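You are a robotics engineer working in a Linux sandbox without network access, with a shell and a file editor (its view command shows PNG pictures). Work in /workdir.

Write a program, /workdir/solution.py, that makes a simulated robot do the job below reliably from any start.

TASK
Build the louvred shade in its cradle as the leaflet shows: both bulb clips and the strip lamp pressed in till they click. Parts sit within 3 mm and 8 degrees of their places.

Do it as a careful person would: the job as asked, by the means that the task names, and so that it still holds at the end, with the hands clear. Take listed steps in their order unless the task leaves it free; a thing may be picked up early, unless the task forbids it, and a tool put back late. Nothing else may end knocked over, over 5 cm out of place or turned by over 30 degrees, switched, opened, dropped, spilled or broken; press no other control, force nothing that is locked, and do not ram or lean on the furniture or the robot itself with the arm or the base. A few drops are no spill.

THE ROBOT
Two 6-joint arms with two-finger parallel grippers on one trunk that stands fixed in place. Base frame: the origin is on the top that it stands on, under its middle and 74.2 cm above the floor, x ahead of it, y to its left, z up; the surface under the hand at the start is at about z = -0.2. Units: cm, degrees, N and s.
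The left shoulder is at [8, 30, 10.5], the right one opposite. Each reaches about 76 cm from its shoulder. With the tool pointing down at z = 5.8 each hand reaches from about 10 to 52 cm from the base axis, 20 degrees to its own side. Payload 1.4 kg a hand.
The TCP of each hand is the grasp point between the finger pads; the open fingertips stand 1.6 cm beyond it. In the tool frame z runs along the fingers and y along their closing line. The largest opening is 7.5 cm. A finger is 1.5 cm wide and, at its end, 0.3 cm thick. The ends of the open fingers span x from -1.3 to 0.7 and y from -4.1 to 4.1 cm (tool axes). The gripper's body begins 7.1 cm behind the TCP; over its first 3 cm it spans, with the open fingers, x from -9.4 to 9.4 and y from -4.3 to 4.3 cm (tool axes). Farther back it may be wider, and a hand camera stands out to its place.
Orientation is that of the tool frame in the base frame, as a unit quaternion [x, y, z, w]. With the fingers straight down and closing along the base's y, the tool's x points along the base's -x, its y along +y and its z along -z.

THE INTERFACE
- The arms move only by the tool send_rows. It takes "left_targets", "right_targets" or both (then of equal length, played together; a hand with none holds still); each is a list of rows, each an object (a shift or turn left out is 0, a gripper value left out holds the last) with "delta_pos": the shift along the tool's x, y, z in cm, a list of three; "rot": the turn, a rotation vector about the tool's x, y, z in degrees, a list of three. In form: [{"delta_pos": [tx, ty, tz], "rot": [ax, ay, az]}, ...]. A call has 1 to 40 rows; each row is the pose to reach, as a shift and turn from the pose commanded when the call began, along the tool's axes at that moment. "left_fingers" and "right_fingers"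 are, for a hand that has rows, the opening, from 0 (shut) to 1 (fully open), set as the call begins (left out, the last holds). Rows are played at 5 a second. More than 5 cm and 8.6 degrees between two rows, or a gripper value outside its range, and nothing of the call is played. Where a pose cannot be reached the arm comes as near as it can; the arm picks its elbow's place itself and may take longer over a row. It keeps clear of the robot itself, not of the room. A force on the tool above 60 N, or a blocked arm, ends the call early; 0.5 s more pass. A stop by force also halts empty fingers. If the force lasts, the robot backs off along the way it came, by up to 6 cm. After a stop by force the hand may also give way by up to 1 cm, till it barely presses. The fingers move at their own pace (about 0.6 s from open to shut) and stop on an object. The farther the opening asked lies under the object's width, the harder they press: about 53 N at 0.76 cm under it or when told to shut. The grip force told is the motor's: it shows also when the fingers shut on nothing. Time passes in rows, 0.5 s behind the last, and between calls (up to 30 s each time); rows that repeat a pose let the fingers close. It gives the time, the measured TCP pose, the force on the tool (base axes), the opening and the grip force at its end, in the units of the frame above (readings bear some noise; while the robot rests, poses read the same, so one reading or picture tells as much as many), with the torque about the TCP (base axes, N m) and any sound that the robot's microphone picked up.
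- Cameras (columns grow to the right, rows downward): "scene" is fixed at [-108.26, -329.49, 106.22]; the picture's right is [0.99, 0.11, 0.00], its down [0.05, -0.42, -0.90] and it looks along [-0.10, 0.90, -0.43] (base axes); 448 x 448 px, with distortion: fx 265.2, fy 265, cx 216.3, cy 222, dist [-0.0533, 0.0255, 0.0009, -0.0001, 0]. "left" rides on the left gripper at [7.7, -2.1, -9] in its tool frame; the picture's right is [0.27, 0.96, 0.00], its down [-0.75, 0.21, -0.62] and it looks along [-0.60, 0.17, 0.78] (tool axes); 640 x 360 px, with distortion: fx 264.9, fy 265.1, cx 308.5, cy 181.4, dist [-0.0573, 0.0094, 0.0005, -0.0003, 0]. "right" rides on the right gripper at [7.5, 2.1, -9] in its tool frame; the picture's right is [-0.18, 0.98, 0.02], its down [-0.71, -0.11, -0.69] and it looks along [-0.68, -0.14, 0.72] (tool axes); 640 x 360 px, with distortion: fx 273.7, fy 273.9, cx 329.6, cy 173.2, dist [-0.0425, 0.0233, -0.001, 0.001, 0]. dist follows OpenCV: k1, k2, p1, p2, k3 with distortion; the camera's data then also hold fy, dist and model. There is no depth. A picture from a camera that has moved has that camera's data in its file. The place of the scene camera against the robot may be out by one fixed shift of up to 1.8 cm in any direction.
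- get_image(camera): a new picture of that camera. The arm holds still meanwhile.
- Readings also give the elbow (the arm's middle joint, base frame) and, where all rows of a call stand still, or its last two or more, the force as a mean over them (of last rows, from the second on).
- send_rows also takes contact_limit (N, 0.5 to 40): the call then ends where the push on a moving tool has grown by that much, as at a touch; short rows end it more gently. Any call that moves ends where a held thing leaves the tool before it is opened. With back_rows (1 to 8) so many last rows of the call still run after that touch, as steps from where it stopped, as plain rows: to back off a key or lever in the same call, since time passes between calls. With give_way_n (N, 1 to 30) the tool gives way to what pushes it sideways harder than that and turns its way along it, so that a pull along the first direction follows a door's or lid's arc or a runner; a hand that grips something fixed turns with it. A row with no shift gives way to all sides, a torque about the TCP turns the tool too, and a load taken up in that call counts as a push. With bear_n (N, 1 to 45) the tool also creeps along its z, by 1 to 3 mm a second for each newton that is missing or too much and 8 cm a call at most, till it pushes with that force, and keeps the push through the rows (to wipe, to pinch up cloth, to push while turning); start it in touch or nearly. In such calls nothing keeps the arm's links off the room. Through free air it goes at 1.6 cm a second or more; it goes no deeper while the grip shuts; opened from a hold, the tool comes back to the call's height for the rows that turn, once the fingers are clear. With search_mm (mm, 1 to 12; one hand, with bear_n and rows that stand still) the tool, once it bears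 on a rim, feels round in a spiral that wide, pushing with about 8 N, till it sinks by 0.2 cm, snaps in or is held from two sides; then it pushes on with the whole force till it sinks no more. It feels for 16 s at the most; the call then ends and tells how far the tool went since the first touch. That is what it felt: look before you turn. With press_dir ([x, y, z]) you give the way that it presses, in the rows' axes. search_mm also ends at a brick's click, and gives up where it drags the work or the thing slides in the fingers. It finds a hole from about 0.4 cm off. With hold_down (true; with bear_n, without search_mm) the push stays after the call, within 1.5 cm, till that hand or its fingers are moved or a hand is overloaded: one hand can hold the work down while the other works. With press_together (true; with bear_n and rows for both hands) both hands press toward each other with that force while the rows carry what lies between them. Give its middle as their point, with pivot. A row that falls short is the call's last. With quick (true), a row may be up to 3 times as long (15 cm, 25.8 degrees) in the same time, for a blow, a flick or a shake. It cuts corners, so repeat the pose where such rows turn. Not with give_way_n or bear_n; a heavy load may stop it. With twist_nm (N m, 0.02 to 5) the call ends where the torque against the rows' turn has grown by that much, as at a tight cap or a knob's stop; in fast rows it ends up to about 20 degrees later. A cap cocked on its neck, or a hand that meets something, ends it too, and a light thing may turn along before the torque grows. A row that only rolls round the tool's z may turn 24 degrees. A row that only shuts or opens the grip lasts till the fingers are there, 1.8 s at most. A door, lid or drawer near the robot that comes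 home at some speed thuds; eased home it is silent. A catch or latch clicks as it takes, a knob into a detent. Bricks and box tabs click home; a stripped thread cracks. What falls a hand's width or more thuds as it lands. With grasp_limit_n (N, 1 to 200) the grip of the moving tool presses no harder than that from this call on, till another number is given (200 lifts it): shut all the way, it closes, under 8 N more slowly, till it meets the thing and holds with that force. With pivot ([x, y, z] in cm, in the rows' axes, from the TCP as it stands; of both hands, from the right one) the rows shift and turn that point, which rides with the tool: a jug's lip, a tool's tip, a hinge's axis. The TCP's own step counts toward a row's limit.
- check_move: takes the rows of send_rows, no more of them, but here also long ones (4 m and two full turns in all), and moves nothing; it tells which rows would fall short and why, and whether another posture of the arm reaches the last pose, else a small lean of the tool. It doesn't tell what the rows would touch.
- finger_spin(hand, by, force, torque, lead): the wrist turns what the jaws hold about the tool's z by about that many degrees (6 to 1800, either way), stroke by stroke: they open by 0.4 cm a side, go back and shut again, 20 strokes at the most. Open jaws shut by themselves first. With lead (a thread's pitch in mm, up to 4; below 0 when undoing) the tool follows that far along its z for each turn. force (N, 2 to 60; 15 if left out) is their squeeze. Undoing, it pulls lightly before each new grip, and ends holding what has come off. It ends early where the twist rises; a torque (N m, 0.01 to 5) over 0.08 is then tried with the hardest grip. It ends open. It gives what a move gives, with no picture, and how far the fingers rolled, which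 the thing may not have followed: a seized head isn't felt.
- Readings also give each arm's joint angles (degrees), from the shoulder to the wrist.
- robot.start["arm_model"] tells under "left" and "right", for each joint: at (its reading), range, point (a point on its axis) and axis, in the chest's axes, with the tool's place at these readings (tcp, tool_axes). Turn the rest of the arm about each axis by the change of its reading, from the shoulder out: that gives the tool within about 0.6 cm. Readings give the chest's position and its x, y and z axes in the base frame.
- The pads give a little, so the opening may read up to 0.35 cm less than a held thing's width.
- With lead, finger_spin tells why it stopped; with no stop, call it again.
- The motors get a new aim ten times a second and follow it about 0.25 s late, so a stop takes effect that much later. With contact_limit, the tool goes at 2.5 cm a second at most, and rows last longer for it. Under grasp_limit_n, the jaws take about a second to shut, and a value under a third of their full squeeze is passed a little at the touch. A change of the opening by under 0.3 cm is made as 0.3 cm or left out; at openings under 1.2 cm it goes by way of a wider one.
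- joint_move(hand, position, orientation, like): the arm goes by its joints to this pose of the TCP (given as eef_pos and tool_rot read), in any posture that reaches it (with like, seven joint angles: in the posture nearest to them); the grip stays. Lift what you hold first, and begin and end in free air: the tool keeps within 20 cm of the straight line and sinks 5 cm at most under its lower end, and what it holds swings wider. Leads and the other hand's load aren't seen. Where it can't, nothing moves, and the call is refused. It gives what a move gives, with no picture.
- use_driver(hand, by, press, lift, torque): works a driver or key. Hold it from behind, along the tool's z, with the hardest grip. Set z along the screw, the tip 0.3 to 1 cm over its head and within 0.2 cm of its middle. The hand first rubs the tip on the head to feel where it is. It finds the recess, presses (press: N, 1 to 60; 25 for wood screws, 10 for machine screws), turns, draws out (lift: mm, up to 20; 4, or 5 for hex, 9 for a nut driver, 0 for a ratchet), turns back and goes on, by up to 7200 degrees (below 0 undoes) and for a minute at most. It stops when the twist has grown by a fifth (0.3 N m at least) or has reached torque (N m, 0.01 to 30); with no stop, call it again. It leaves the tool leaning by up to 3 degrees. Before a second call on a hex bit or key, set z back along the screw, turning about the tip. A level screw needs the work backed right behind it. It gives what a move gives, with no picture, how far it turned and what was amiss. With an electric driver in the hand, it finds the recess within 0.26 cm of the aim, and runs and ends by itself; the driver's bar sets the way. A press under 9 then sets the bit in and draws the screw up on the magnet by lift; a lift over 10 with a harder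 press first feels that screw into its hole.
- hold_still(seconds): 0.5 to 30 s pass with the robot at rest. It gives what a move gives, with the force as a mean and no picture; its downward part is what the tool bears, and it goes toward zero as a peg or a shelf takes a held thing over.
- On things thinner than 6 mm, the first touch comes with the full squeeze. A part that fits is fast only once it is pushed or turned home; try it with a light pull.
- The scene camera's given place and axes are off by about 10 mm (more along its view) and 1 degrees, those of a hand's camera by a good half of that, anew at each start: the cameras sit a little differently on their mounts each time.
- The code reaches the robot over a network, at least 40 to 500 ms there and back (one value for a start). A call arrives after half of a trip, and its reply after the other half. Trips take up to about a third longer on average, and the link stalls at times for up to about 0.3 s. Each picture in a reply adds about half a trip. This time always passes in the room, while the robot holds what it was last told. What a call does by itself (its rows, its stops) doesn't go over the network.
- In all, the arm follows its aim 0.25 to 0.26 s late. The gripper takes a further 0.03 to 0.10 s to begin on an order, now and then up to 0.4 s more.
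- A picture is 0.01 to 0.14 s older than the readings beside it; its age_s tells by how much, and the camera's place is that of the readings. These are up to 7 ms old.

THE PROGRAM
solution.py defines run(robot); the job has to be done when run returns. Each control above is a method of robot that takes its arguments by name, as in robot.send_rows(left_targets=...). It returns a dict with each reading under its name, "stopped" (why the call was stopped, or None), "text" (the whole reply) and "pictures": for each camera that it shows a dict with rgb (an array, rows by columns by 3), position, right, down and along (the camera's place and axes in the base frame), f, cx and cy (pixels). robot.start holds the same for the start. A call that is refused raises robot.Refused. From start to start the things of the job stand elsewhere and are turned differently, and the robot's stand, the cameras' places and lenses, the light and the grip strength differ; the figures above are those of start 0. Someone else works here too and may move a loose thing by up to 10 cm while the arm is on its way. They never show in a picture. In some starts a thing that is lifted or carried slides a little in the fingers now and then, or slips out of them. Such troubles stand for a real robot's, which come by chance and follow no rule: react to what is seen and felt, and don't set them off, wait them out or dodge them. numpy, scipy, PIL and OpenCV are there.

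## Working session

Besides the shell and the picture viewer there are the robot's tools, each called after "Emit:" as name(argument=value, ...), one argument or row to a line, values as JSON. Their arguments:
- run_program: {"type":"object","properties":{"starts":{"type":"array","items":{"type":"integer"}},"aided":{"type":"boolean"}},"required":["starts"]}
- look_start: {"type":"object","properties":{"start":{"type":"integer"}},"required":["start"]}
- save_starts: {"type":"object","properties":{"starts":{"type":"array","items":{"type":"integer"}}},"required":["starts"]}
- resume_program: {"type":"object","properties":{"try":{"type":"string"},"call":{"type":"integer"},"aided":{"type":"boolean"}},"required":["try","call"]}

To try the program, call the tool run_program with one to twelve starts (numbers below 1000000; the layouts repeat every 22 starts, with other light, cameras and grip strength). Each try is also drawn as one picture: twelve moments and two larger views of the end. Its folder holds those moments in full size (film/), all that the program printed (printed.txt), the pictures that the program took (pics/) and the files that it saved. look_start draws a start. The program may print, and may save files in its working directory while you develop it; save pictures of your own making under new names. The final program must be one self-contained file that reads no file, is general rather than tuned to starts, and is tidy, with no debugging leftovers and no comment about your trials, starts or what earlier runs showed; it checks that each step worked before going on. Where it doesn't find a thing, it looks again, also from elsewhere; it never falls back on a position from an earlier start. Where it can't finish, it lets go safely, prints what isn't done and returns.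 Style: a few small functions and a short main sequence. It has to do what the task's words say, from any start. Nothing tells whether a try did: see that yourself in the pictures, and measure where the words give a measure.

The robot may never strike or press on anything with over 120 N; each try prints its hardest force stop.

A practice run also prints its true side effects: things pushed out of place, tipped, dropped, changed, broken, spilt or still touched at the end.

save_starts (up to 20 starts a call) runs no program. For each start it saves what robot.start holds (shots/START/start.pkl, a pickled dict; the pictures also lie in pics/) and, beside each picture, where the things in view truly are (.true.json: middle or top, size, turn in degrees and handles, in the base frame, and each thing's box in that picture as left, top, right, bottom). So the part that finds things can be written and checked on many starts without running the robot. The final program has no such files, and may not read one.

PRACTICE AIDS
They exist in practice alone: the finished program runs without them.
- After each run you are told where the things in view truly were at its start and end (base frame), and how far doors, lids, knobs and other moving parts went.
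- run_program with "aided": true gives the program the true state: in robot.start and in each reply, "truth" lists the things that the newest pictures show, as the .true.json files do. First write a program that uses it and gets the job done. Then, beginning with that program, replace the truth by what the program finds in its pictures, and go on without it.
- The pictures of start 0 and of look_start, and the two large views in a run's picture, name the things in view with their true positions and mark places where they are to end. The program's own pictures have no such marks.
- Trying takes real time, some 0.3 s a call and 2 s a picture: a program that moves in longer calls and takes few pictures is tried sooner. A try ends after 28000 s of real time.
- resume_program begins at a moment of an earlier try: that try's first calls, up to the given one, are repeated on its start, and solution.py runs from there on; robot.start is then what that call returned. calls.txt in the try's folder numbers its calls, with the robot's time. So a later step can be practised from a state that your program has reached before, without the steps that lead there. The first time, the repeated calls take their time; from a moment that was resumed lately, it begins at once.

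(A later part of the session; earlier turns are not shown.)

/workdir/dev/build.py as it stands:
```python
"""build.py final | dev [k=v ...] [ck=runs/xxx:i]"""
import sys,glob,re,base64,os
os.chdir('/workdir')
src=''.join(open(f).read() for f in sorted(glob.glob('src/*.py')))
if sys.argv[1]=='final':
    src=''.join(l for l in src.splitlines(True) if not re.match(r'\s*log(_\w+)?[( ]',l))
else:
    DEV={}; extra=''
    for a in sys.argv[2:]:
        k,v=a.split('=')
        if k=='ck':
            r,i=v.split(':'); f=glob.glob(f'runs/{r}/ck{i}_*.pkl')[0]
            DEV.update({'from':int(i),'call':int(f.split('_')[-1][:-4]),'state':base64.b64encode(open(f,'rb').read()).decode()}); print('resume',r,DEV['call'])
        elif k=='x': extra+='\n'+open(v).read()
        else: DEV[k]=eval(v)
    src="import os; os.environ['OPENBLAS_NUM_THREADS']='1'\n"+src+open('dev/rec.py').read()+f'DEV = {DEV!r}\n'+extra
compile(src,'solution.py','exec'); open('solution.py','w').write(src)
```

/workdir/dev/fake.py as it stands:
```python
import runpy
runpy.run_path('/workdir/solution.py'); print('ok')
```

Emit:
resume_program(
  try="047_start226",
  call=310,
  aided=true,
)

```text
start 226: the program ran to its end; ended at 692 s after 28 calls; force stops 0; side effects: the hand isn't clear of tr cheek1; picture: runs/051_start226/film.png
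truly, at the start (base frame, cm): slotted trough middle [28.0, 25.2, 2.7], turned 8.0 degrees; reflector strip middle [18.9, -4.2, 0.4], turned 118.0 degrees; brass louvre middle [34.7, -24.5, 1.6], turned 7.0 degrees; brass louvre middle [37.9, -24.1, 1.6], turned 7.0 degrees; brass louvre middle [41.2, -23.8, 1.6], turned 7.0 degrees; brass louvre middle [44.4, -23.4, 1.6], turned 7.0 degrees; brass louvre middle [47.8, -23.0, 1.6], turned 7.0 degrees; brass louvre middle [50.8, -22.6, 1.6], turned 7.0 degrees; walnut end cheek middle [31.6, -24.9, 3.6], turned 7.0 degrees; walnut end cheek middle [54.2, -22.2, 3.6], turned 7.0 degrees; strip lamp middle [47.4, 7.0, 2.0], turned -83.0 degrees; dimmer packet middle [41.0, -42.0, 1.1], turned -37.0 degrees; white spares box inner wall middle [38.8, -50.3, -0.2], turned to 0.0 degrees (shut 90.0, open 0.0); white spares box wall top middle [38.6, -52.9, -0.2], turned to 0.0 degrees (shut 90.0, open 0.0); white spares box front wall middle [38.4, -55.6, -0.2], turned to -0.0 degrees (shut 90.0, open 0.0); leaflet middle [61.5, 5.8, 12.9], turned -83.0 degrees
truly, at the end (base frame, cm): slotted trough middle [36.6, -0.2, 4.0], turned -84.0 degrees; reflector strip middle [36.6, -0.2, 2.0], turned 96.0 degrees; brass louvre middle [34.7, -24.5, 1.6], turned 7.0 degrees; brass louvre middle [37.9, -24.1, 1.6], turned 7.0 degrees; brass louvre middle [41.2, -23.8, 1.6], turned 7.0 degrees; brass louvre middle [44.4, -23.4, 1.6], turned 7.0 degrees; brass louvre middle [47.8, -23.0, 1.6], turned 7.0 degrees; brass louvre middle [50.8, -22.6, 1.6], turned 7.0 degrees; walnut end cheek middle [35.1, 13.9, 4.9], turned -83.0 degrees; walnut end cheek middle [38.1, -14.3, 4.9], turned 96.0 degrees; bulb clip middle [37.9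, -12.1, 3.0], turned -83.0 degrees; strip lamp middle [36.6, -0.2, 3.6], turned -83.0 degrees; dimmer packet middle [41.0, -42.0, 1.1], turned -37.0 degrees; leaflet middle [61.5, 5.8, 12.9], turned -83.0 degrees; white spares box inner wall middle [38.8, -50.3, -0.2], turned to 0.0 degrees (shut 90.0, open 0.0); white spares box front wall middle [38.4, -55.6, -0.2], turned to -0.0 degrees (shut 90.0, open 0.0)
truly, parts that move: white spares box inner wall turns from 90 (shut) to 0 (open) degrees: 0 at the start, 0 to 0 on the way, 0 at the end; white spares box wall top turns from 90 (shut) to 0 (open) degrees: 0 at the start, 0 to 0 on the way, 0 at the end; white spares box front wall turns from 90 (shut) to 0 (open) degrees: -0 at the start, -0 to -0 on the way, -0 at the end; white spares box left front ear turns from 90 (shut) to 0 (open) degrees: -0 at the start, -0 to -0 on the way, -0 at the end
end of the test
```

```bash
cd /workdir && cp bak/solution_043.py solution.py; for r in $(ls runs | tail -3); do echo $r; dev/l $r 0 999 XXX 26; done; python dev/t74.py 49 60
```

```text
049_start221
111 === 1 reflector cpu 1
111 plan 0 right 33.39 33.39 6.62 [36.77 -1.82 2.02 .4 .1 95.5] cpu 1
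115   view reflector [.61 .57 .53]
115 seen [0 .01 0 0 0 0]
117   view reflector [.60 .56 .52]
119 grip [-.04 0 .15 0 .1 .2] 4.46 4.62
120 load .56
121   view reflector [.36 .57 .54]
121 in hand [0 -.02 -.03 .4 0 -.5]
124   view reflector [.53 .50 .46] [.58 .64 .44] [.48 .39 .17]
124 in hand = [.11 .23 6.38 .3 .6 -.5] T(.13 .17 6.40 y0 t1)
128   view reflector [.60 .56 .53] [.59 .56 .65] [.60 .39 .23]
128 in hand = [.02 -.03 1.57 -.5 -.4 .1] T(0 0 1.50 y0 t1)
133 lined 5 [.03 .01 0 1.0 .2 0] 1.57
134 peck [.11 0 1.03 -1.2 -.3 -.1] T(-.10 .01 1.00 y0 t1)
138   view reflector [.60 .56 .53] [.57 .60 .64] [.62 .39 .23]
138 in hand = [.02 -.07 1.61 -.2 -.4 0] T(-.01 -.10 1.60 y0 t0)
146 lined 8 [.05 .07 0 .7 .1 0] 1.62
147 peck [-.12 -.04 1.17 -.7 .1 .1] T(-.21 -.08 1.20 y0 t1)
151   view reflector [.59 .55 .51] [.56 .47 .62] [.60 .40 .24]
151 in hand = [-.02 -.15 1.63 -.2 -.1 -.1] T(-.01 -.10 1.60 y0 t0)
155 lined 4 [0 -.06 0 .4 -.1 0] 1.65
156 peck [.01 .11 1.19 -.4 .1 0] T(-.20 .02 1.20 y0 t0)
160   view reflector [.49 .52 .48] [.54 .59 .62] [.56 .38 .20]
160 in hand [-.01 0 .02 0 0 .1] [-.14 .09 1.71 .6 .1 .2] T(-.19 .12 1.70 y0 t0)
162 lined 2 [0 0 0 -.5 1.4 -.2] 1.65
050_start229
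95 === 1 reflector cpu 1
95 plan 0 right 26.16 26.16 7.12 [32.40 -4.03 2.24 .2 0 94.8] cpu 1
99   view reflector [.59 .54 .50]
99 seen [.04 0 0 0 0 0]
101   view reflector [.59 .54 .50]
103 grip [.12 .01 -.10 .1 .2 .1] 4.97 5.12
104 load 1.07
105   view reflector [.30 .51 .48]
105 in hand [.05 -.02 -.01 .3 0 -.5]
108   view reflector [.49 .52 .48] [.54 .60 .46] [.54 .42 .27]
108 in hand [.01 .01 -.02 .1 0 -.1] [.57 .30 6.93 0 -.3 -.6] T(.52 .28 6.88 y-1 t0)
112   view reflector [.50 .51 .49] [.49 .43 .59] [.61 .42 .24]
112 in hand [-.02 .01 .06 0 -.1 0] [.14 0 1.82 -.3 -.2 0] T(.10 -.01 1.88 y0 t1)
117 lined 5 [-.06 -.04 0 .9 .1 0] 1.85
118 peck [-.02 -.22 .76 -1.5 -.6 .2] T(0 -.01 .78 y0 t2)
119 down [.09 -.12 .61 -.2 -.1 .1] T(.09 -.11 .58 y0 t1)
129 check reflector 2 [.56 .41] [-.01 -.11 -.03] T(-.01 -.10 .08 y0 t0)
129 === 2 clip cpu 3
129 END cpu 3
051_start226
310 === 6 cheek cpu 1
310 plan 0 right 44.51 44.51 2.84 [36.54 -15.67 1.72 -.1 .5 94.6] cpu 1
312   view cheek [.21 .22 .02] .49!
312 seen [0 .76 .03 0 -2.0 .3]
314   view cheek [.65 .61 .51]
317 grip [.10 .01 .26 0 0 0] .78 .84
318 load .64
319   view cheek [.21 .61 .57]
319 in hand [-.11 -.03 -.06 -.1 1.9 -.2]
322   view cheek [.54 .58 .53] [.64 .52 .57] [.56 .51 .18]
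322 in hand [.01 0 -.01 -.1 -.1 0] [.10 -.18 6.62 -.3 -.2 -.2] T(.12 .19 6.56 y0 t0)
326   view cheek [.46 .42 .39] .37 [.69 .53 .59] [.24 .52 .21]
326 in hand = [.03 -.11 1.80 -.5 -.1 .2] T(.02 .23 1.76 y1 t0)
330 lined 4 [.01 .05 0 1.2 .4 .1] 1.79
332 peck [.07 -.28 .34 -2.5 -.8 -.1] T(.02 .24 .36 y0 t2)
333 down [0 -.09 .09 .2 .1 -.1] T(.02 .24 .06 y0 t0)
338 check cheek 2 [.56 .39] [.01 -.08 .04] T(.02 .25 0 y0 t0)
338 === 7 louvre cpu 5
338 END cpu 5
049_start221 ['reflector'] 175 w 4.46 lean 2  +0.05/26
050_start229 ['reflector'] 121 w 4.97 lean 3  +0.21/8 +0.39/0
3
```

```bash
cd /workdir && cp -r src bak/src_052 && python dev/build.py final && awk 'length>120' solution.py; wc -l solution.py; grep -n "log\b\|truth\|DEV\|open(" solution.py; python -m pyflakes solution.py 2>&1 | head; timeout 500 python dev/fake.py 2>&1 | tail -5; cp solution.py bak/solution_052.py
```

```text
2137 solution.py
python3.13: No module named pyflakes
ok
```

Emit:
run_program(
  starts=[231,232,233,234,235,236,237,238,239,240,241],
)

```text
start 231: the program ran to its end; ended at 1241 s after 682 calls; force stops 0; side effects: none; picture: runs/052_start231/film.png
truly, at the start (base frame, cm): slotted trough middle [31.6, 22.9, 2.7], turned 28.0 degrees; reflector strip middle [25.1, -8.5, 0.6], turned -106.0 degrees; brass louvre middle [31.8, -32.3, 1.8], turned -6.0 degrees; brass louvre middle [34.9, -32.7, 1.8], turned -6.0 degrees; brass louvre middle [37.9, -33.0, 1.8], turned -6.0 degrees; brass louvre middle [40.7, -33.2, 1.8], turned -6.0 degrees; brass louvre middle [43.8, -33.6, 1.8], turned -6.0 degrees; brass louvre middle [46.6, -33.8, 1.8], turned -6.0 degrees; walnut end cheek middle [28.9, -32.0, 3.6], turned -6.0 degrees; walnut end cheek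 middle [49.7, -34.1, 3.6], turned -6.0 degrees; bulb clip middle [26.8, -23.2, 0.8], turned 136.0 degrees; bulb clip middle [44.7, -23.0, 0.8], turned 98.0 degrees; strip lamp middle [49.3, 13.8, 1.2], turned 90.0 degrees; dimmer packet middle [31.8, -52.1, 1.3], turned -10.0 degrees; leaflet middle [64.5, -6.9, 13.2], turned -95.0 degrees; white spares box inner wall middle [28.9, -61.2, 0.1], turned to 0.0 degrees (shut 90.0, open 0.0)
truly, at the end (base frame, cm): slotted trough middle [38.2, -8.9, 3.9], turned -96.0 degrees; reflector strip middle [38.2, -8.8, 2.1], turned -96.0 degrees; brass louvre middle [37.6, -13.6, 6.5], turned 84.0 degrees; brass louvre middle [38.0, -10.5, 6.5], turned 84.0 degrees; brass louvre middle [37.3, -16.8, 6.5], turned 84.0 degrees; brass louvre middle [38.3, -7.3, 6.5], turned 84.0 degrees; brass louvre middle [38.6, -4.1, 6.5], turned 84.0 degrees; brass louvre middle [38.9, -1.0, 6.5], turned 84.0 degrees; walnut end cheek middle [39.5, 4.1, 4.8], turned 84.0 degrees; walnut end cheek middle [36.8, -21.9, 4.8], turned 84.0 degrees; bulb clip middle [37.1, -19.8, 3.0], turned -96.0 degrees; bulb clip middle [39.3, 2.0, 3.0], turned 84.0 degrees; strip lamp middle [38.2, -8.9, 3.6], turned 84.0 degrees; dimmer packet middle [31.8, -52.1, 1.3], turned -10.0 degrees; white spares box inner wall middle [28.9, -61.2, 0.1], turned to 0.0 degrees (shut 90.0, open 0.0); white spares box wall top middle [28.4, -63.8, 0.1], turned to 0.0 degrees (shut 90.0, open 0.0)
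truly, parts that move: white spares box inner wall turns from 90 (shut) to 0 (open) degrees: 0 at the start, 0 to 0 on the way, 0 at the end; white spares box right front ear turns from 90 (shut) to 0 (open) degrees: -0 at the start, -0 to -0 on the way, -0 at the end; white spares box wall top turns from 90 (shut) to 0 (open) degrees: 0 at the start, 0 to 0 on the way, 0 at the end; white spares box front wall turns from 90 (shut) to 0 (open) degrees: -0 at the start, -0 to -0 on the way, -0 at the end
reflector: it does not go in
The shade is built.

start 232: the program ran to its end; ended at 1036 s after 479 calls; force stops 0; side effects: none; picture: runs/052_start232/film.png
truly, at the start (base frame, cm): 
truly, at the end (base frame, cm): 
The shade is built.

start 233: the program ran to its end; ended at 1110 s after 608 calls; force stops 0; side effects: none; picture: runs/052_start233/film.png
truly, at the start (base frame, cm): slotted trough middle [26.5, 30.2, 2.3], turned 94.0 degrees; brass louvre middle [35.2, -26.2, 1.3], turned 5.0 degrees; brass louvre middle [38.2, -25.9, 1.3], turned 5.0 degrees; brass louvre middle [41.0, -25.6, 1.3], turned 5.0 degrees; brass louvre middle [43.7, -25.4, 1.3], turned 5.0 degrees; brass louvre middle [46.7, -25.1, 1.3], turned 5.0 degrees; brass louvre middle [49.4, -24.8, 1.3], turned 5.0 degrees; walnut end cheek middle [52.4, -24.5, 3.1], turned 5.0 degrees; bulb clip middle [46.4, -13.0, 0.4], turned 122.0 degrees; strip lamp middle [47.9, 2.2, 1.7], turned -85.0 degrees; dimmer packet middle [27.6, -43.2, 5.0], turned -59.0 degrees; white spares box inner wall middle [40.4, -48.1, -0.3], turned to 0.0 degrees (shut 90.0, open 0.0); white spares box wall top middle [40.2, -50.7, -0.3],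 turned to 0.0 degrees (shut 90.0, open 0.0); white spares box front wall middle [40.0, -53.4, -0.3], turned to -0.0 degrees (shut 90.0, open 0.0); white spares box left front ear middle [53.0, -54.0, -0.3], turned to -0.0 degrees (shut 90.0, open 0.0); leaflet middle [61.6, 3.5, 12.8], turned -85.0 degrees
truly, at the end (base frame, cm): slotted trough middle [36.6, -1.9, 3.4], turned 95.0 degrees; reflector strip middle [36.6, -1.9, 1.7], turned 95.0 degrees; brass louvre middle [37.0, -6.4, 5.8], turned 95.0 degrees; brass louvre middle [37.3, -9.5, 5.8], turned 95.0 degrees; brass louvre middle [36.4, -0.4, 5.8], turned 95.0 degrees; brass louvre middle [36.7, -3.4, 5.8], turned 95.0 degrees; brass louvre middle [36.2, 2.6, 5.8], turned 95.0 degrees; brass louvre middle [35.9, 5.7, 5.8], turned 95.0 degrees; walnut end cheek middle [35.5, 10.6, 4.3], turned -84.0 degrees; walnut end cheek middle [37.7, -14.4, 4.3], turned 95.0 degrees; bulb clip middle [37.5, -12.3, 2.6], turned -85.0 degrees; bulb clip middle [35.7, 8.6, 2.6], turned -85.0 degrees; strip lamp middle [36.6, -1.9, 3.1], turned -85.0 degrees; dimmer packet middle [27.6, -43.2, 5.0], turned -59.0 degrees; white spares box inner wall middle [40.4, -48.1, -0.3], turned to 0.0 degrees (shut 90.0, open 0.0); white spares box wall top middle [40.2, -50.7, -0.3], turned to 0.0 degrees (shut 90.0, open 0.0)
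truly, parts that move: white spares box inner wall turns from 90 (shut) to 0 (open) degrees: 0 at the start, 0 to 0 on the way, 0 at the end; white spares box wall top turns from 90 (shut) to 0 (open) degrees: 0 at the start, 0 to 0 on the way, 0 at the end; white spares box front wall turns from 90 (shut) to 0 (open) degrees: -0 at the start, -0 to -0 on the way, -0 at the end; white spares box left front ear turns from 90 (shut) to 0 (open) degrees: -0 at the start, -0 to -0 on the way, -0 at the end; white spares box right front ear turns from 90 (shut) to 0 (open) degrees: -0 at the start, -0 to -0 on the way, -0 at the end; white spares box back wall turns from 90 (shut) to 0 (open) degrees: -0 at the start, -0 to -0 on the way, -0 at the end
The shade is built.

start 234: the program ran to its end; ended at 1231 s after 574 calls; force stops 0; side effects: none; picture: runs/052_start234/film.png
truly, at the start (base frame, cm): slotted trough middle [32.6, 66.0, 2.0], turned 174.0 degrees; reflector strip middle [31.7, 44.4, -0.3], turned 89.0 degrees; brass louvre middle [34.5, 9.7, 1.0], turned -5.0 degrees; brass louvre middle [37.8, 9.4, 1.0], turned -5.0 degrees; brass louvre middle [40.9, 9.2, 1.0], turned -5.0 degrees; brass louvre middle [43.9, 8.9, 1.0], turned -5.0 degrees; brass louvre middle [47.0, 8.7, 1.0], turned -5.0 degrees; brass louvre middle [50.2, 8.4, 1.0], turned -5.0 degrees; walnut end cheek middle [31.4, 10.0, 2.9], turned -5.0 degrees; walnut end cheek middle [53.4, 8.1, 2.9], turned -5.0 degrees; strip lamp middle [52.8, 35.3, 1.4], turned -95.0 degrees; white spares box left side middle [39.1, -32.4, -0.8], turned to 0.0 degrees (shut 90.0, open 0.0); white spares box left front ear middle [38.1, -23.2, -0.8], turned to -0.0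 degrees (shut 90.0, open 0.0); white spares box left back ear middle [40.0, -41.3, -0.8], turned to 0.0 degrees (shut 90.0, open 0.0); white spares box middle [26.1, -33.7, -0.8], turned -174.0 degrees; white spares box front wall middle [25.2, -24.7, -0.8], turned to -0.0 degrees (shut 90.0, open 0.0)
truly, at the end (base frame, cm): slotted trough middle [40.9, 33.2, 3.2], turned 85.0 degrees; reflector strip middle [40.8, 33.3, 1.3], turned 85.0 degrees; brass louvre middle [40.1, 24.9, 5.9], turned 85.0 degrees; brass louvre middle [40.4, 28.2, 5.9], turned 85.0 degrees; brass louvre middle [40.7, 31.5, 5.9], turned 85.0 degrees; brass louvre middle [41.0, 34.8, 5.9], turned 85.0 degrees; brass louvre middle [41.2, 38.2, 5.9], turned 86.0 degrees; brass louvre middle [41.5, 41.5, 5.9], turned 85.0 degrees; walnut end cheek middle [39.7, 19.5, 4.2], turned 85.0 degrees; walnut end cheek middle [42.0, 46.9, 4.2], turned 85.0 degrees; bulb clip middle [39.9, 21.7, 2.3], turned -95.0 degrees; bulb clip middle [41.8, 44.7, 2.3], turned -95.0 degrees; strip lamp middle [40.9, 33.2, 2.9], turned -95.0 degrees; white spares box middle [26.1, -33.7, -0.8], turned -174.0 degrees; white spares box back wall middle [27.1, -42.7, -0.8], turned to -0.0 degrees (shut 90.0, open 0.0); white spares box right side middle [13.2, -35.0, -0.8], turned to 0.0 degrees (shut 90.0, open 0.0)
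truly, parts that move: white spares box left side turns from 90 (shut) to 0 (open) degrees: 0 at the start, 0 to 0 on the way, 0 at the end; white spares box left front ear turns from 90 (shut) to 0 (open) degrees: -0 at the start, -0 to -0 on the way, -0 at the end; white spares box left back ear turns from 90 (shut) to 0 (open) degrees: 0 at the start, 0 to 0 on the way, 0 at the end; white spares box front wall turns from 90 (shut) to 0 (open) degrees: -0 at the start, -0 to -0 on the way, -0 at the end; white spares box right side turns from 90 (shut) to 0 (open) degrees: 0 at the start, 0 to 0 on the way, 0 at the end; white spares box wall top turns from 90 (shut) to 0 (open) degrees: 0 at the start, 0 to 0 on the way, 0 at the end; white spares box back wall turns from 90 (shut) to 0 (open) degrees: -0 at the start, -0 to -0 on the way, -0 at the end; white spares box inner wall turns from 90 (shut) to 0 (open) degrees: 0 at the start, 0 to 0 on the way, 0 at the end
The shade is built.

start 235: the program ran to its end; ended at 969 s after 512 calls; force stops 0; side effects: none; picture: runs/052_start235/film.png
truly, at the start (base frame, cm): slotted trough middle [34.5, 24.4, 2.5], turned 97.0 degrees; brass louvre middle [32.3, -32.3, 1.5], turned -3.0 degrees; brass louvre middle [35.3, -32.4, 1.5], turned -3.0 degrees; brass louvre middle [38.4, -32.6, 1.5], turned -3.0 degrees; brass louvre middle [41.5, -32.7, 1.5], turned -3.0 degrees; walnut end cheek middle [22.8, -31.8, 3.4], turned -3.0 degrees; walnut end cheek middle [44.8, -32.9, 3.4], turned -3.0 degrees; strip lamp middle [42.9, -5.7, 1.9], turned -93.0 degrees; dimmer packet middle [27.0, -45.3, 1.0], turned 21.0 degrees; leaflet middle [56.9, -5.2, 12.8], turned -92.0 degrees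; white spares box middle [22.4, -68.3, -0.3], turned 164.0 degrees
truly, at the end (base frame, cm): slotted trough middle [31.3, -8.1, 3.8], turned 87.0 degrees; reflector strip middle [31.3, -8.2, 1.9], turned -93.0 degrees; brass louvre middle [30.9, -16.5, 6.4], turned 87.0 degrees; brass louvre middle [31.0, -13.2, 6.4], turned 87.0 degrees; brass louvre middle [31.2, -9.9, 6.4], turned 87.0 degrees; brass louvre middle [31.7, 0.3, 6.4], turned 87.0 degrees; brass louvre middle [31.5, -3.2, 6.4], turned 87.0 degrees; brass louvre middle [31.4, -6.5, 6.4], turned 87.0 degrees; walnut end cheek middle [30.7, -21.9, 4.7], turned 88.0 degrees; walnut end cheek middle [32.0, 5.5, 4.7], turned 87.0 degrees; bulb clip middle [31.9, 3.4, 2.8], turned 87.0 degrees; strip lamp middle [31.3, -8.1, 3.4], turned -93.0 degrees; dimmer packet middle [27.0, -45.3, 1.0], turned 21.0 degrees; white spares box inner wall middle [26.2, -54.4, -0.3], turned to 0.0 degrees (shut 90.0, open 0.0); white spares box wall top middle [25.5, -57.0, -0.3], turned to 0.0 degrees (shut 90.0, open 0.0); white spares box left front ear middle [37.4, -62.8, -0.3], turned to -0.0 degrees (shut 90.0, open 0.0)
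truly, parts that move: white spares box inner wall turns from 90 (shut) to 0 (open) degrees: 0 at the start, 0 to 0 on the way, 0 at the end; white spares box right front ear turns from 90 (shut) to 0 (open) degrees: -0 at the start, -0 to -0 on the way, -0 at the end; white spares box wall top turns from 90 (shut) to 0 (open) degrees: 0 at the start, 0 to 0 on the way, 0 at the end; white spares box front wall turns from 90 (shut) to 0 (open) degrees: -0 at the start, -0 to -0 on the way, -0 at the end; white spares box back wall turns from 90 (shut) to 0 (open) degrees: -0 at the start, -0 to -0 on the way, -0 at the end; white spares box lid turns from 90 (shut) to 0 (open) degrees: 0 at the start, 0 to 0 on the way, 0 at the end; white spares box left front ear turns from 90 (shut) to 0 (open) degrees: -0 at the start, -0 to -0 on the way, -0 at the end; white spares box right side turns from 90 (shut) to 0 (open) degrees: 0 at the start, 0 to 0 on the way, 0 at the end
The shade is built.

start 236: the program ran to its end; ended at 1194 s after 544 calls; force stops 0; side effects: none; picture: runs/052_start236/film.png
truly, at the start (base frame, cm): slotted trough middle [30.2, 26.2, 2.1], turned 71.0 degrees; reflector strip middle [18.7, -5.9, 0.0], turned -47.0 degrees; brass louvre middle [34.4, -29.2, 1.2], turned 2.0 degrees; brass louvre middle [37.4, -29.1, 1.2], turned 2.0 degrees; brass louvre middle [40.4, -29.0, 1.2], turned 2.0 degrees; brass louvre middle [43.2, -28.8, 1.2], turned 2.0 degrees; brass louvre middle [46.3, -28.7, 1.2], turned 2.0 degrees; brass louvre middle [49.1, -28.6, 1.2], turned 2.0 degrees; walnut end cheek middle [31.3, -27.8, 3.0], turned 3.0 degrees; walnut end cheek middle [52.1, -28.5, 3.0], turned 2.0 degrees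; bulb clip middle [28.5, -37.6, 0.2], turned 58.0 degrees; strip lamp middle [48.7, -1.6, 1.5], turned -88.0 degrees; dimmer packet middle [36.1, -43.8, 0.7], turned -42.0 degrees; white spares box inner wall middle [32.9, -53.9, -0.5], turned to 0.0 degrees (shut 90.0, open 0.0); white spares box wall top middle [33.0, -56.5, -0.5], turned to 0.0 degrees (shut 90.0, open 0.0); white spares box left front ear middle [46.1, -58.6, -0.5], turned to -0.0 degrees (shut 90.0, open 0.0)
truly, at the end (base frame, cm): slotted trough middle [37.2, -5.2, 3.3], turned -88.0 degrees; reflector strip middle [37.3, -5.2, 1.5], turned -88.0 degrees; brass louvre middle [37.2, -6.8, 5.8], turned 92.0 degrees; brass louvre middle [37.4, -9.9, 5.8], turned 92.0 degrees; brass louvre middle [37.5, -13.1, 5.8], turned 92.0 degrees; brass louvre middle [37.2, -3.6, 5.8], turned -88.0 degrees; brass louvre middle [36.9, 2.7, 5.8], turned 92.0 degrees; brass louvre middle [37.0, -0.4, 5.8], turned 92.0 degrees; walnut end cheek middle [36.7, 7.8, 4.2], turned -88.0 degrees; walnut end cheek middle [37.7, -18.1, 4.2], turned -88.0 degrees; bulb clip middle [37.6, -16.0, 2.4], turned 92.0 degrees; bulb clip middle [36.8, 5.7, 2.4], turned -88.0 degrees; strip lamp middle [37.2, -5.2, 3.0], turned -88.0 degrees; dimmer packet middle [36.1, -43.8, 0.7], turned -42.0 degrees; white spares box inner wall middle [32.9, -53.9, -0.5], turned to 0.0 degrees (shut 90.0, open 0.0); white spares box wall top middle [33.0, -56.5, -0.5], turned to 0.0 degrees (shut 90.0, open 0.0)
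truly, parts that move: white spares box inner wall turns from 90 (shut) to 0 (open) degrees: 0 at the start, 0 to 0 on the way, 0 at the end; white spares box wall top turns from 90 (shut) to 0 (open) degrees: 0 at the start, 0 to 0 on the way, 0 at the end; white spares box left front ear turns from 90 (shut) to 0 (open) degrees: -0 at the start, -0 to -0 on the way, -0 at the end; white spares box front wall turns from 90 (shut) to 0 (open) degrees: -0 at the start, -0 to -0 on the way, -0 at the end; white spares box right front ear turns from 90 (shut) to 0 (open) degrees: -0 at the start, -0 to -0 on the way, -0 at the end; white spares box right side turns from 90 (shut) to 0 (open) degrees: 0 at the start, 0 to 0 on the way, 0 at the end; white spares box left side turns from 90 (shut) to 0 (open) degrees: 0 at the start, 0 to 0 on the way, 0 at the end; white spares box back wall turns from 90 (shut) to 0 (open) degrees: -0 at the start, -0 to -0 on the way, -0 at the end
The shade is built.

start 237: the program ran to its end; ended at 1068 s after 539 calls; force stops 0; side effects: none; picture: runs/052_start237/film.png
truly, at the start (base frame, cm): slotted trough middle [40.1, 29.0, 2.3], turned 68.0 degrees; brass louvre middle [33.0, -30.0, 1.3], turned 0.0 degrees; brass louvre middle [36.4, -30.1, 1.3], turned 0.0 degrees; brass louvre middle [39.5, -30.1, 1.3], turned 0.0 degrees; brass louvre middle [42.5, -30.1, 1.3], turned 0.0 degrees; brass louvre middle [45.8, -30.1, 1.3], turned 0.0 degrees; brass louvre middle [48.8, -30.1, 1.3], turned 0.0 degrees; walnut end cheek middle [52.0, -30.1, 3.2], turned 0.0 degrees; bulb clip middle [46.6, -20.0, 0.3], turned 123.0 degrees; strip lamp middle [49.2, -3.1, 1.7], turned -90.0 degrees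; dimmer packet middle [33.8, -43.9, 0.7], turned -136.0 degrees; white spares box left front ear middle [42.6, -56.5, -0.5], turned to -0.0 degrees (shut 90.0, open 0.0); white spares box inner wall middle [28.6, -55.6, -0.5], turned to 0.0 degrees (shut 90.0, open 0.0); white spares box wall top middle [29.5, -58.1, -0.5], turned to 0.0 degrees (shut 90.0, open 0.0); leaflet middle [63.0, -3.1, 12.6], turned -90.0 degrees; white spares box front wall middle [30.3, -60.7, -0.5], turned to -0.0 degrees (shut 90.0, open 0.0)
truly, at the end (base frame, cm): slotted trough middle [37.5, -6.0, 3.5], turned -90.0 degrees; reflector strip middle [37.5, -6.1, 1.6], turned 90.0 degrees; brass louvre middle [37.4, -11.1, 6.2], turned 90.0 degrees; brass louvre middle [37.4, -14.4, 6.2], turned 90.0 degrees; brass louvre middle [37.5, -7.6, 6.2], turned 90.0 degrees; brass louvre middle [37.5, -4.3, 6.2], turned 90.0 degrees; brass louvre middle [37.5, -0.9, 6.2], turned 90.0 degrees; brass louvre middle [37.5, 2.4, 6.2], turned 90.0 degrees; walnut end cheek middle [37.5, 7.8, 4.5], turned -90.0 degrees; walnut end cheek middle [37.4, -19.8, 4.5], turned 90.0 degrees; bulb clip middle [37.5, -17.6, 2.6], turned 90.0 degrees; bulb clip middle [37.5, 5.6, 2.6], turned 90.0 degrees; strip lamp middle [37.5, -6.0, 3.2], turned -90.0 degrees; dimmer packet middle [33.8, -43.9, 0.7], turned -136.0 degrees; white spares box inner wall middle [28.6, -55.6, -0.5], turned to 0.0 degrees (shut 90.0, open 0.0); white spares box wall top middle [29.5, -58.1, -0.5], turned to 0.0 degrees (shut 90.0, open 0.0)
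truly, parts that move: white spares box left front ear turns from 90 (shut) to 0 (open) degrees: -0 at the start, -0 to -0 on the way, -0 at the end; white spares box inner wall turns from 90 (shut) to 0 (open) degrees: 0 at the start, 0 to 0 on the way, 0 at the end; white spares box wall top turns from 90 (shut) to 0 (open) degrees: 0 at the start, 0 to 0 on the way, 0 at the end; white spares box front wall turns from 90 (shut) to 0 (open) degrees: -0 at the start, -0 to -0 on the way, -0 at the end; white spares box right front ear turns from 90 (shut) to 0 (open) degrees: -0 at the start, -0 to -0 on the way, -0 at the end; white spares box right side turns from 90 (shut) to 0 (open) degrees: 0 at the start, 0 to 0 on the way, 0 at the end; white spares box left side turns from 90 (shut) to 0 (open) degrees: 0 at the start, 0 to 0 on the way, 0 at the end
The shade is built.

start 238: the program ran to its end; ended at 1029 s after 549 calls; force stops 0; side effects: none; picture: runs/052_start238/film.png
truly, at the start (base frame, cm): slotted trough middle [33.0, 18.6, 2.3], turned -5.0 degrees; reflector strip middle [18.5, -6.7, 0.2], turned 68.0 degrees; brass louvre middle [35.7, -31.8, 1.3], turned -3.0 degrees; brass louvre middle [38.7, -31.9, 1.3], turned -3.0 degrees; brass louvre middle [41.6, -32.1, 1.3], turned -3.0 degrees; brass louvre middle [44.8, -32.3, 1.3], turned -3.0 degrees; brass louvre middle [47.6, -32.5, 1.3], turned -3.0 degrees; walnut end cheek middle [29.5, -31.4, 3.2], turned -3.0 degrees; walnut end cheek middle [50.7, -32.7, 3.2], turned -3.0 degrees; bulb clip middle [28.0, -22.3, 0.4], turned -142.0 degrees; bulb clip middle [40.2, -42.1, 0.4], turned 43.0 degrees; strip lamp middle [49.6, -5.6, 1.7], turned -93.0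 degrees; dimmer packet middle [31.3, -47.2, 0.9], turned -52.0 degrees; leaflet middle [62.5, -5.7, 12.7], turned -93.0 degrees; white spares box right front ear middle [26.5, -58.5, -0.4], turned to -0.0 degrees (shut 90.0, open 0.0); white spares box front wall middle [36.4, -67.0, -0.4], turned to -0.0 degrees (shut 90.0, open 0.0)
truly, at the end (base frame, cm): slotted trough middle [38.0, -8.0, 3.5], turned -93.0 degrees; brass louvre middle [37.6, -12.8, 6.1], turned 87.0 degrees; brass louvre middle [37.8, -9.6, 6.1], turned 87.0 degrees; brass louvre middle [37.4, -16.0, 6.1], turned 87.0 degrees; brass louvre middle [38.0, -6.4, 6.1], turned 87.0 degrees; brass louvre middle [38.2, -3.1, 6.1], turned 86.0 degrees; brass louvre middle [38.4, 0.1, 6.1], turned 86.0 degrees; walnut end cheek middle [38.8, 5.2, 4.4], turned -94.0 degrees; walnut end cheek middle [37.2, -21.2, 4.4], turned 87.0 degrees; bulb clip middle [38.6, 3.2, 2.6], turned 86.0 degrees; bulb clip middle [37.3, -19.1, 2.6], turned 87.0 degrees; strip lamp middle [38.0, -8.0, 3.2], turned -93.0 degrees; dimmer packet middle [31.3, -47.2, 0.9], turned -52.0 degrees; white spares box right front ear middle [26.5, -58.5, -0.4], turned to -0.0 degrees (shut 90.0, open 0.0); white spares box right side middle [20.6, -65.7, -0.4], turned to 0.0 degrees (shut 90.0, open 0.0); white spares box inner wall middle [39.8, -62.9, -0.4], turned to 0.0 degrees (shut 90.0, open 0.0)
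truly, parts that move: white spares box right front ear turns from 90 (shut) to 0 (open) degrees: -0 at the start, -0 to -0 on the way, -0 at the end; white spares box front wall turns from 90 (shut) to 0 (open) degrees: -0 at the start, -0 to -0 on the way, -0 at the end; white spares box right side turns from 90 (shut) to 0 (open) degrees: 0 at the start, 0 to 0 on the way, 0 at the end; white spares box inner wall turns from 90 (shut) to 0 (open) degrees: 0 at the start, 0 to 0 on the way, 0 at the end
The shade is built.

start 239: the program ran to its end; ended at 1338 s after 653 calls; force stops 0; side effects: none; picture: runs/052_start239/film.png
truly, at the start (base frame, cm): slotted trough middle [29.9, 22.5, 2.0], turned 2.0 degrees; reflector strip middle [25.4, 3.0, -0.1], turned 80.0 degrees; brass louvre middle [35.8, -28.4, 1.1], turned 3.0 degrees; brass louvre middle [38.9, -28.2, 1.1], turned 3.0 degrees; brass louvre middle [42.0, -28.1, 1.1], turned 3.0 degrees; brass louvre middle [44.8, -28.0, 1.1], turned 3.0 degrees; brass louvre middle [48.0, -27.8, 1.1], turned 3.0 degrees; brass louvre middle [50.9, -27.7, 1.1], turned 3.0 degrees; walnut end cheek middle [32.8, -28.5, 2.9], turned 3.0 degrees; walnut end cheek middle [54.0, -27.6, 2.9], turned 3.0 degrees; bulb clip middle [49.5, -17.8, 0.1], turned 158.0 degrees; strip lamp middle [50.3, -0.7, 1.5], turned -87.0 degrees; dimmer packet middle [34.8, -42.6, 0.6], turned 25.0 degrees; white spares box inner wall middle [34.5, -55.4, -0.6], turned to 0.0 degrees (shut 90.0, open 0.0); white spares box wall top middle [34.4, -58.0, -0.6], turned to 0.0 degrees (shut 90.0, open 0.0); white spares box front wall middle [34.3, -60.7, -0.6], turned to -0.0 degrees (shut 90.0, open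 0.0)
truly, at the end (base frame, cm): slotted trough middle [38.8, -4.3, 3.2], turned -88.0 degrees; reflector strip middle [38.8, -4.3, 1.4], turned 92.0 degrees; brass louvre middle [38.9, -9.1, 5.8], turned 92.0 degrees; brass louvre middle [38.7, -2.7, 5.8], turned -88.0 degrees; brass louvre middle [38.9, -6.0, 5.8], turned -88.0 degrees; brass louvre middle [39.1, -12.4, 5.8], turned 92.0 degrees; brass louvre middle [38.6, 0.6, 5.8], turned 92.0 degrees; brass louvre middle [38.5, 3.8, 5.8], turned 92.0 degrees; walnut end cheek middle [38.3, 8.9, 4.2], turned 92.0 degrees; walnut end cheek middle [39.3, -17.5, 4.2], turned 92.0 degrees; bulb clip middle [38.4, 6.8, 2.4], turned 93.0 degrees; strip lamp middle [38.8, -4.3, 2.9], turned -88.0 degrees; dimmer packet middle [34.8, -42.6, 0.6], turned 25.0 degrees; white spares box inner wall middle [34.5, -55.4, -0.6], turned to 0.0 degrees (shut 90.0, open 0.0); white spares box right front ear middle [21.3, -60.1, -0.6], turned to -0.0 degrees (shut 90.0, open 0.0); white spares box wall top middle [34.4, -58.0, -0.6], turned to 0.0 degrees (shut 90.0, open 0.0)
truly, parts that move: white spares box inner wall turns from 90 (shut) to 0 (open) degrees: 0 at the start, 0 to 0 on the way, 0 at the end; white spares box wall top turns from 90 (shut) to 0 (open) degrees: 0 at the start, 0 to 0 on the way, 0 at the end; white spares box front wall turns from 90 (shut) to 0 (open) degrees: -0 at the start, -0 to -0 on the way, -0 at the end; white spares box right front ear turns from 90 (shut) to 0 (open) degrees: -0 at the start, -0 to -0 on the way, -0 at the end; white spares box right side turns from 90 (shut) to 0 (open) degrees: 0 at the start, 0 to 0 on the way, 0 at the end; white spares box left side turns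 from 90 (shut) to 0 (open) degrees: 0 at the start, 0 to 0 on the way, 0 at the end; white spares box left front ear turns from 90 (shut) to 0 (open) degrees: -0 at the start, -0 to -0 on the way, -0 at the end
clip: there is no way to move it
louvre: it is not in its seat
The shade is built.

start 240: the program ran to its end; ended at 1365 s after 671 calls; force stops 0; side effects: none; picture: runs/052_start240/film.png
truly, at the start (base frame, cm): slotted trough middle [26.7, 56.7, 2.0], turned 20.0 degrees; reflector strip middle [18.3, 34.5, 0.0], turned -97.0 degrees; brass louvre middle [30.5, 10.2, 1.1], turned 7.0 degrees; brass louvre middle [33.5, 10.5, 1.1], turned 7.0 degrees; brass louvre middle [36.4, 10.9, 1.1], turned 7.0 degrees; brass louvre middle [39.1, 11.2, 1.1], turned 7.0 degrees; brass louvre middle [42.0, 11.5, 1.1], turned 7.0 degrees; brass louvre middle [44.8, 11.9, 1.1], turned 7.0 degrees; walnut end cheek middle [27.5, 11.0, 2.9], turned 3.0 degrees; walnut end cheek middle [47.8, 12.2, 2.9], turned 7.0 degrees; bulb clip middle [26.7, 0.0, 0.2], turned 141.0 degrees; bulb clip middle [23.4, 3.7, 0.2], turned -123.0 degrees; strip lamp middle [42.7, 38.8, 1.5], turned -83.0 degrees; white spares box front wall middle [34.0, -24.8, -0.5], turned to -0.0 degrees (shut 90.0, open 0.0); white spares box middle [33.8, -33.8, -0.5], turned 178.0 degrees; white spares box left front ear middle [47.0, -24.9, -0.5], turned to -0.0 degrees (shut 90.0, open 0.0)
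truly, at the end (base frame, cm): slotted trough middle [31.5, 34.4, 3.2], turned -83.0 degrees; reflector strip middle [31.4, 34.3, 1.4], turned 97.0 degrees; brass louvre middle [32.3, 26.7, 5.6], turned 97.0 degrees; brass louvre middle [31.9, 29.8, 5.6], turned 97.0 degrees; brass louvre middle [31.6, 32.8, 5.6], turned 97.0 degrees; brass louvre middle [30.5, 42.0, 5.6], turned 97.0 degrees; brass louvre middle [31.3, 35.9, 5.6], turned 97.0 degrees; brass louvre middle [30.9, 38.9, 5.6], turned 96.0 degrees; walnut end cheek middle [32.9, 21.9, 4.0], turned 97.0 degrees; walnut end cheek middle [30.0, 46.9, 4.0], turned 96.0 degrees; bulb clip middle [32.7, 23.9, 2.3], turned -83.0 degrees; bulb clip middle [30.3, 44.9, 2.3], turned -84.0 degrees; strip lamp middle [31.5, 34.4, 2.8], turned -83.0 degrees; white spares box right side middle [20.7, -33.4, -0.5], turned to 0.0 degrees (shut 90.0, open 0.0); white spares box middle [33.8, -33.8, -0.5], turned 178.0 degrees; white spares box back wall middle [33.5, -42.8, -0.5], turned to -0.0 degrees (shut 90.0, open 0.0)
truly, parts that move: white spares box front wall turns from 90 (shut) to 0 (open) degrees: -0 at the start, -0 to -0 on the way, -0 at the end; white spares box left front ear turns from 90 (shut) to 0 (open) degrees: -0 at the start, -0 to -0 on the way, -0 at the end; white spares box right side turns from 90 (shut) to 0 (open) degrees: 0 at the start, 0 to 0 on the way, 0 at the end; white spares box right front ear turns from 90 (shut) to 0 (open) degrees: -0 at the start, -0 to -0 on the way, -0 at the end; white spares box right back ear turns from 90 (shut) to 0 (open) degrees: 0 at the start, 0 to 0 on the way, 0 at the end; white spares box wall top turns from 90 (shut) to 0 (open) degrees: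 0 at the start, 0 to 0 on the way, 0 at the end; white spares box inner wall turns from 90 (shut) to 0 (open) degrees: 0 at the start, 0 to 0 on the way, 0 at the end; white spares box back wall turns from 90 (shut) to 0 (open) degrees: -0 at the start, -0 to -0 on the way, -0 at the end
reflector: it does not go in
The shade is built.

start 241: the program ran to its end; ended at 1113 s after 481 calls; force stops 0; side effects: none; picture: runs/052_start241/film.png
truly, at the start (base frame, cm): slotted trough middle [47.9, 34.5, 2.1], turned 152.0 degrees; reflector strip middle [25.6, 13.9, -0.2], turned -137.0 degrees; brass louvre middle [24.2, -11.5, 1.1], turned -46.0 degrees; brass louvre middle [26.4, -13.8, 1.1], turned -46.0 degrees; brass louvre middle [28.6, -16.1, 1.1], turned -46.0 degrees; walnut end cheek middle [15.3, -2.2, 3.1], turned -46.0 degrees; walnut end cheek middle [30.9, -18.5, 3.1], turned -46.0 degrees; strip lamp middle [48.1, 2.6, 1.5], turned -136.0 degrees; dimmer packet middle [6.1, -11.3, 0.6], turned -68.0 degrees; leaflet middle [57.7, -7.6, 12.4], turned -136.0 degrees; white spares box left side middle [-3.9, -33.9, -0.7], turned to 0.0 degrees (shut 90.0, open 0.0); leaflet middle [4.9, -57.9, 12.4], turned -136.0 degrees
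truly, at the end (base frame, cm): slotted trough middle [38.0, 8.8, 3.4], turned 44.0 degrees; reflector strip middle [38.0, 8.8, 1.5], turned -136.0 degrees; brass louvre middle [39.3, 10.0, 6.2], turned 44.0 degrees; brass louvre middle [36.7, 7.6, 6.1], turned 43.0 degrees; brass louvre middle [41.7, 12.4, 6.1], turned -136.0 degrees; brass louvre middle [31.8, 2.9, 6.1], turned 44.0 degrees; brass louvre middle [34.2, 5.2, 6.1], turned 44.0 degrees; brass louvre middle [44.2, 14.7, 6.1], turned 44.0 degrees; walnut end cheek middle [48.2, 18.5, 4.4], turned 43.0 degrees; walnut end cheek middle [27.8, -1.0, 4.4], turned 44.0 degrees; bulb clip middle [29.5, 0.6, 2.5], turned -136.0 degrees; bulb clip middle [46.6, 16.9, 2.5], turned -137.0 degrees; strip lamp middle [38.0, 8.8, 3.1], turned -136.0 degrees; leaflet middle [4.9, -57.9, 12.4], turned -136.0 degrees; white spares box left side middle [-3.9, -33.9, -0.7], turned to 0.0 degrees (shut 90.0, open 0.0); dimmer packet middle [6.1, -11.3, 0.6], turned -68.0 degrees
truly, parts that move: white spares box left side turns from 90 (shut) to 0 (open) degrees: 0 at the start, 0 to 0 on the way, 0 at the end; white spares box left lid wing turns from 90 (shut) to 0 (open) degrees: 0 at the start, 0 to 0 on the way, 0 at the end; white spares box front wall turns from 90 (shut) to 0 (open) degrees: -0 at the start, -0 to -0 on the way, -0 at the end; white spares box inner wall turns from 90 (shut) to 0 (open) degrees: 0 at the start, 0 to 0 on the way, 0 at the end; white spares box back wall turns from 90 (shut) to 0 (open) degrees: -0 at the start, -0 to -0 on the way, -0 at the end; white spares box left front ear turns from 90 (shut) to 0 (open) degrees: -0 at the start, -0 to -0 on the way, -0 at the end; white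 spares box left back ear turns from 90 (shut) to 0 (open) degrees: 0 at the start, 0 to 0 on the way, 0 at the end; white spares box wall top turns from 90 (shut) to 0 (open) degrees: 0 at the start, 0 to 0 on the way, 0 at the end
The shade is built.
```

```bash
cd /workdir; cat dev/last.py; python dev/last.py 052 2; cat dev/t60.py; python dev/t60.py 36 51
```

```text
"""last.py RUNPREFIX k: the k-th last picture of each try"""
import sys,glob,os,cv2,numpy as np
sys.path.insert(0,'/workdir/dev')
from show import *
ims=[];lab=[]
for d in sorted(glob.glob('/workdir/runs/'+sys.argv[1]+'_*')):
    fs=sorted(glob.glob(d+'/pics/*.png'),key=lambda f:int(os.path.basename(f).split('_')[0]))
    f=fs[-int(sys.argv[2])]
    ims.append(cv2.resize(bright(cv2.imread(f)[...,::-1].copy()),None,fx=.85,fy=.85,interpolation=cv2.INTER_AREA)[::-1,::-1]); lab.append(d[-3:])
montage(ims,'/workdir/pics/m.png',3,1,lab,flip=False)
import re,glob,numpy as np,collections,sys,pickle
lo,hi=map(int,sys.argv[1:3])
def stream(f):
    f=open(f,'rb'); L=[]
    while True:
        try: L.append(pickle.load(f))
        except Exception: return L
S=collections.defaultdict(list); Wd=collections.defaultdict(list)
for f in sorted(glob.glob('/workdir/runs/0*_start*/log.txt')):
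    r=int(f.split('/')[3][:3])
    if not lo<=r<=hi: continue
    L=[l.split() for l in open(f) if 'TEXT' not in l]
    try: C={c['n']:c for c in stream(f[:-7]+'ctl.pkl')}
    except Exception: continue
    for i,l in enumerate(L[:-2]):
        if len(l)<3: continue
        if l[1]=='===': kind=l[3]
        if l[1]=='lined' and L[i+1][1]=='peck':
            t=int(l[2]); ok=L[i+2][1]=='down'; n=int(l[0]); S[kind,'0-2' if t<3 else '3-5' if t<6 else '6+'].append(ok)
            cs=[C[k] for k in range(n-t+1,n+1) if k in C]
            w=abs(sum(c['aims'][-1]-c['a0']-(c['r']-c['r0']) for c in cs)).max() if cs else 0
            Wd[kind,'<.3' if w<.3 else '<.6' if w<.6 else '>.6'].append(ok)
for D in S,Wd:
    print('; '.join(f'{k[0]} {k[1]}: {sum(v)}/{len(v)}' for k,v in sorted(D.items())))
cheek 0-2: 17/19; cheek 3-5: 42/51; cheek 6+: 35/67; clip 0-2: 28/67; clip 3-5: 47/96; clip 6+: 27/70; lamp 0-2: 37/38; lamp 3-5: 11/11; lamp 6+: 1/1; louvre 0-2: 51/58; louvre 3-5: 89/108; louvre 6+: 147/183; reflector 0-2: 18/20; reflector 3-5: 25/29; reflector 6+: 12/13; trough 0-2: 22/23; trough 3-5: 25/25; trough 6+: 6/6
cheek <.3: 31/39; cheek <.6: 42/49; cheek >.6: 21/49; clip <.3: 68/138; clip <.6: 32/89; clip >.6: 2/6; lamp <.3: 38/38; lamp <.6: 11/12; louvre <.3: 168/209; louvre <.6: 107/125; louvre >.6: 12/15; reflector <.3: 29/33; reflector <.6: 25/28; reflector >.6: 1/1; trough <.3: 7/8; trough <.6: 12/12; trough >.6: 34/34
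```

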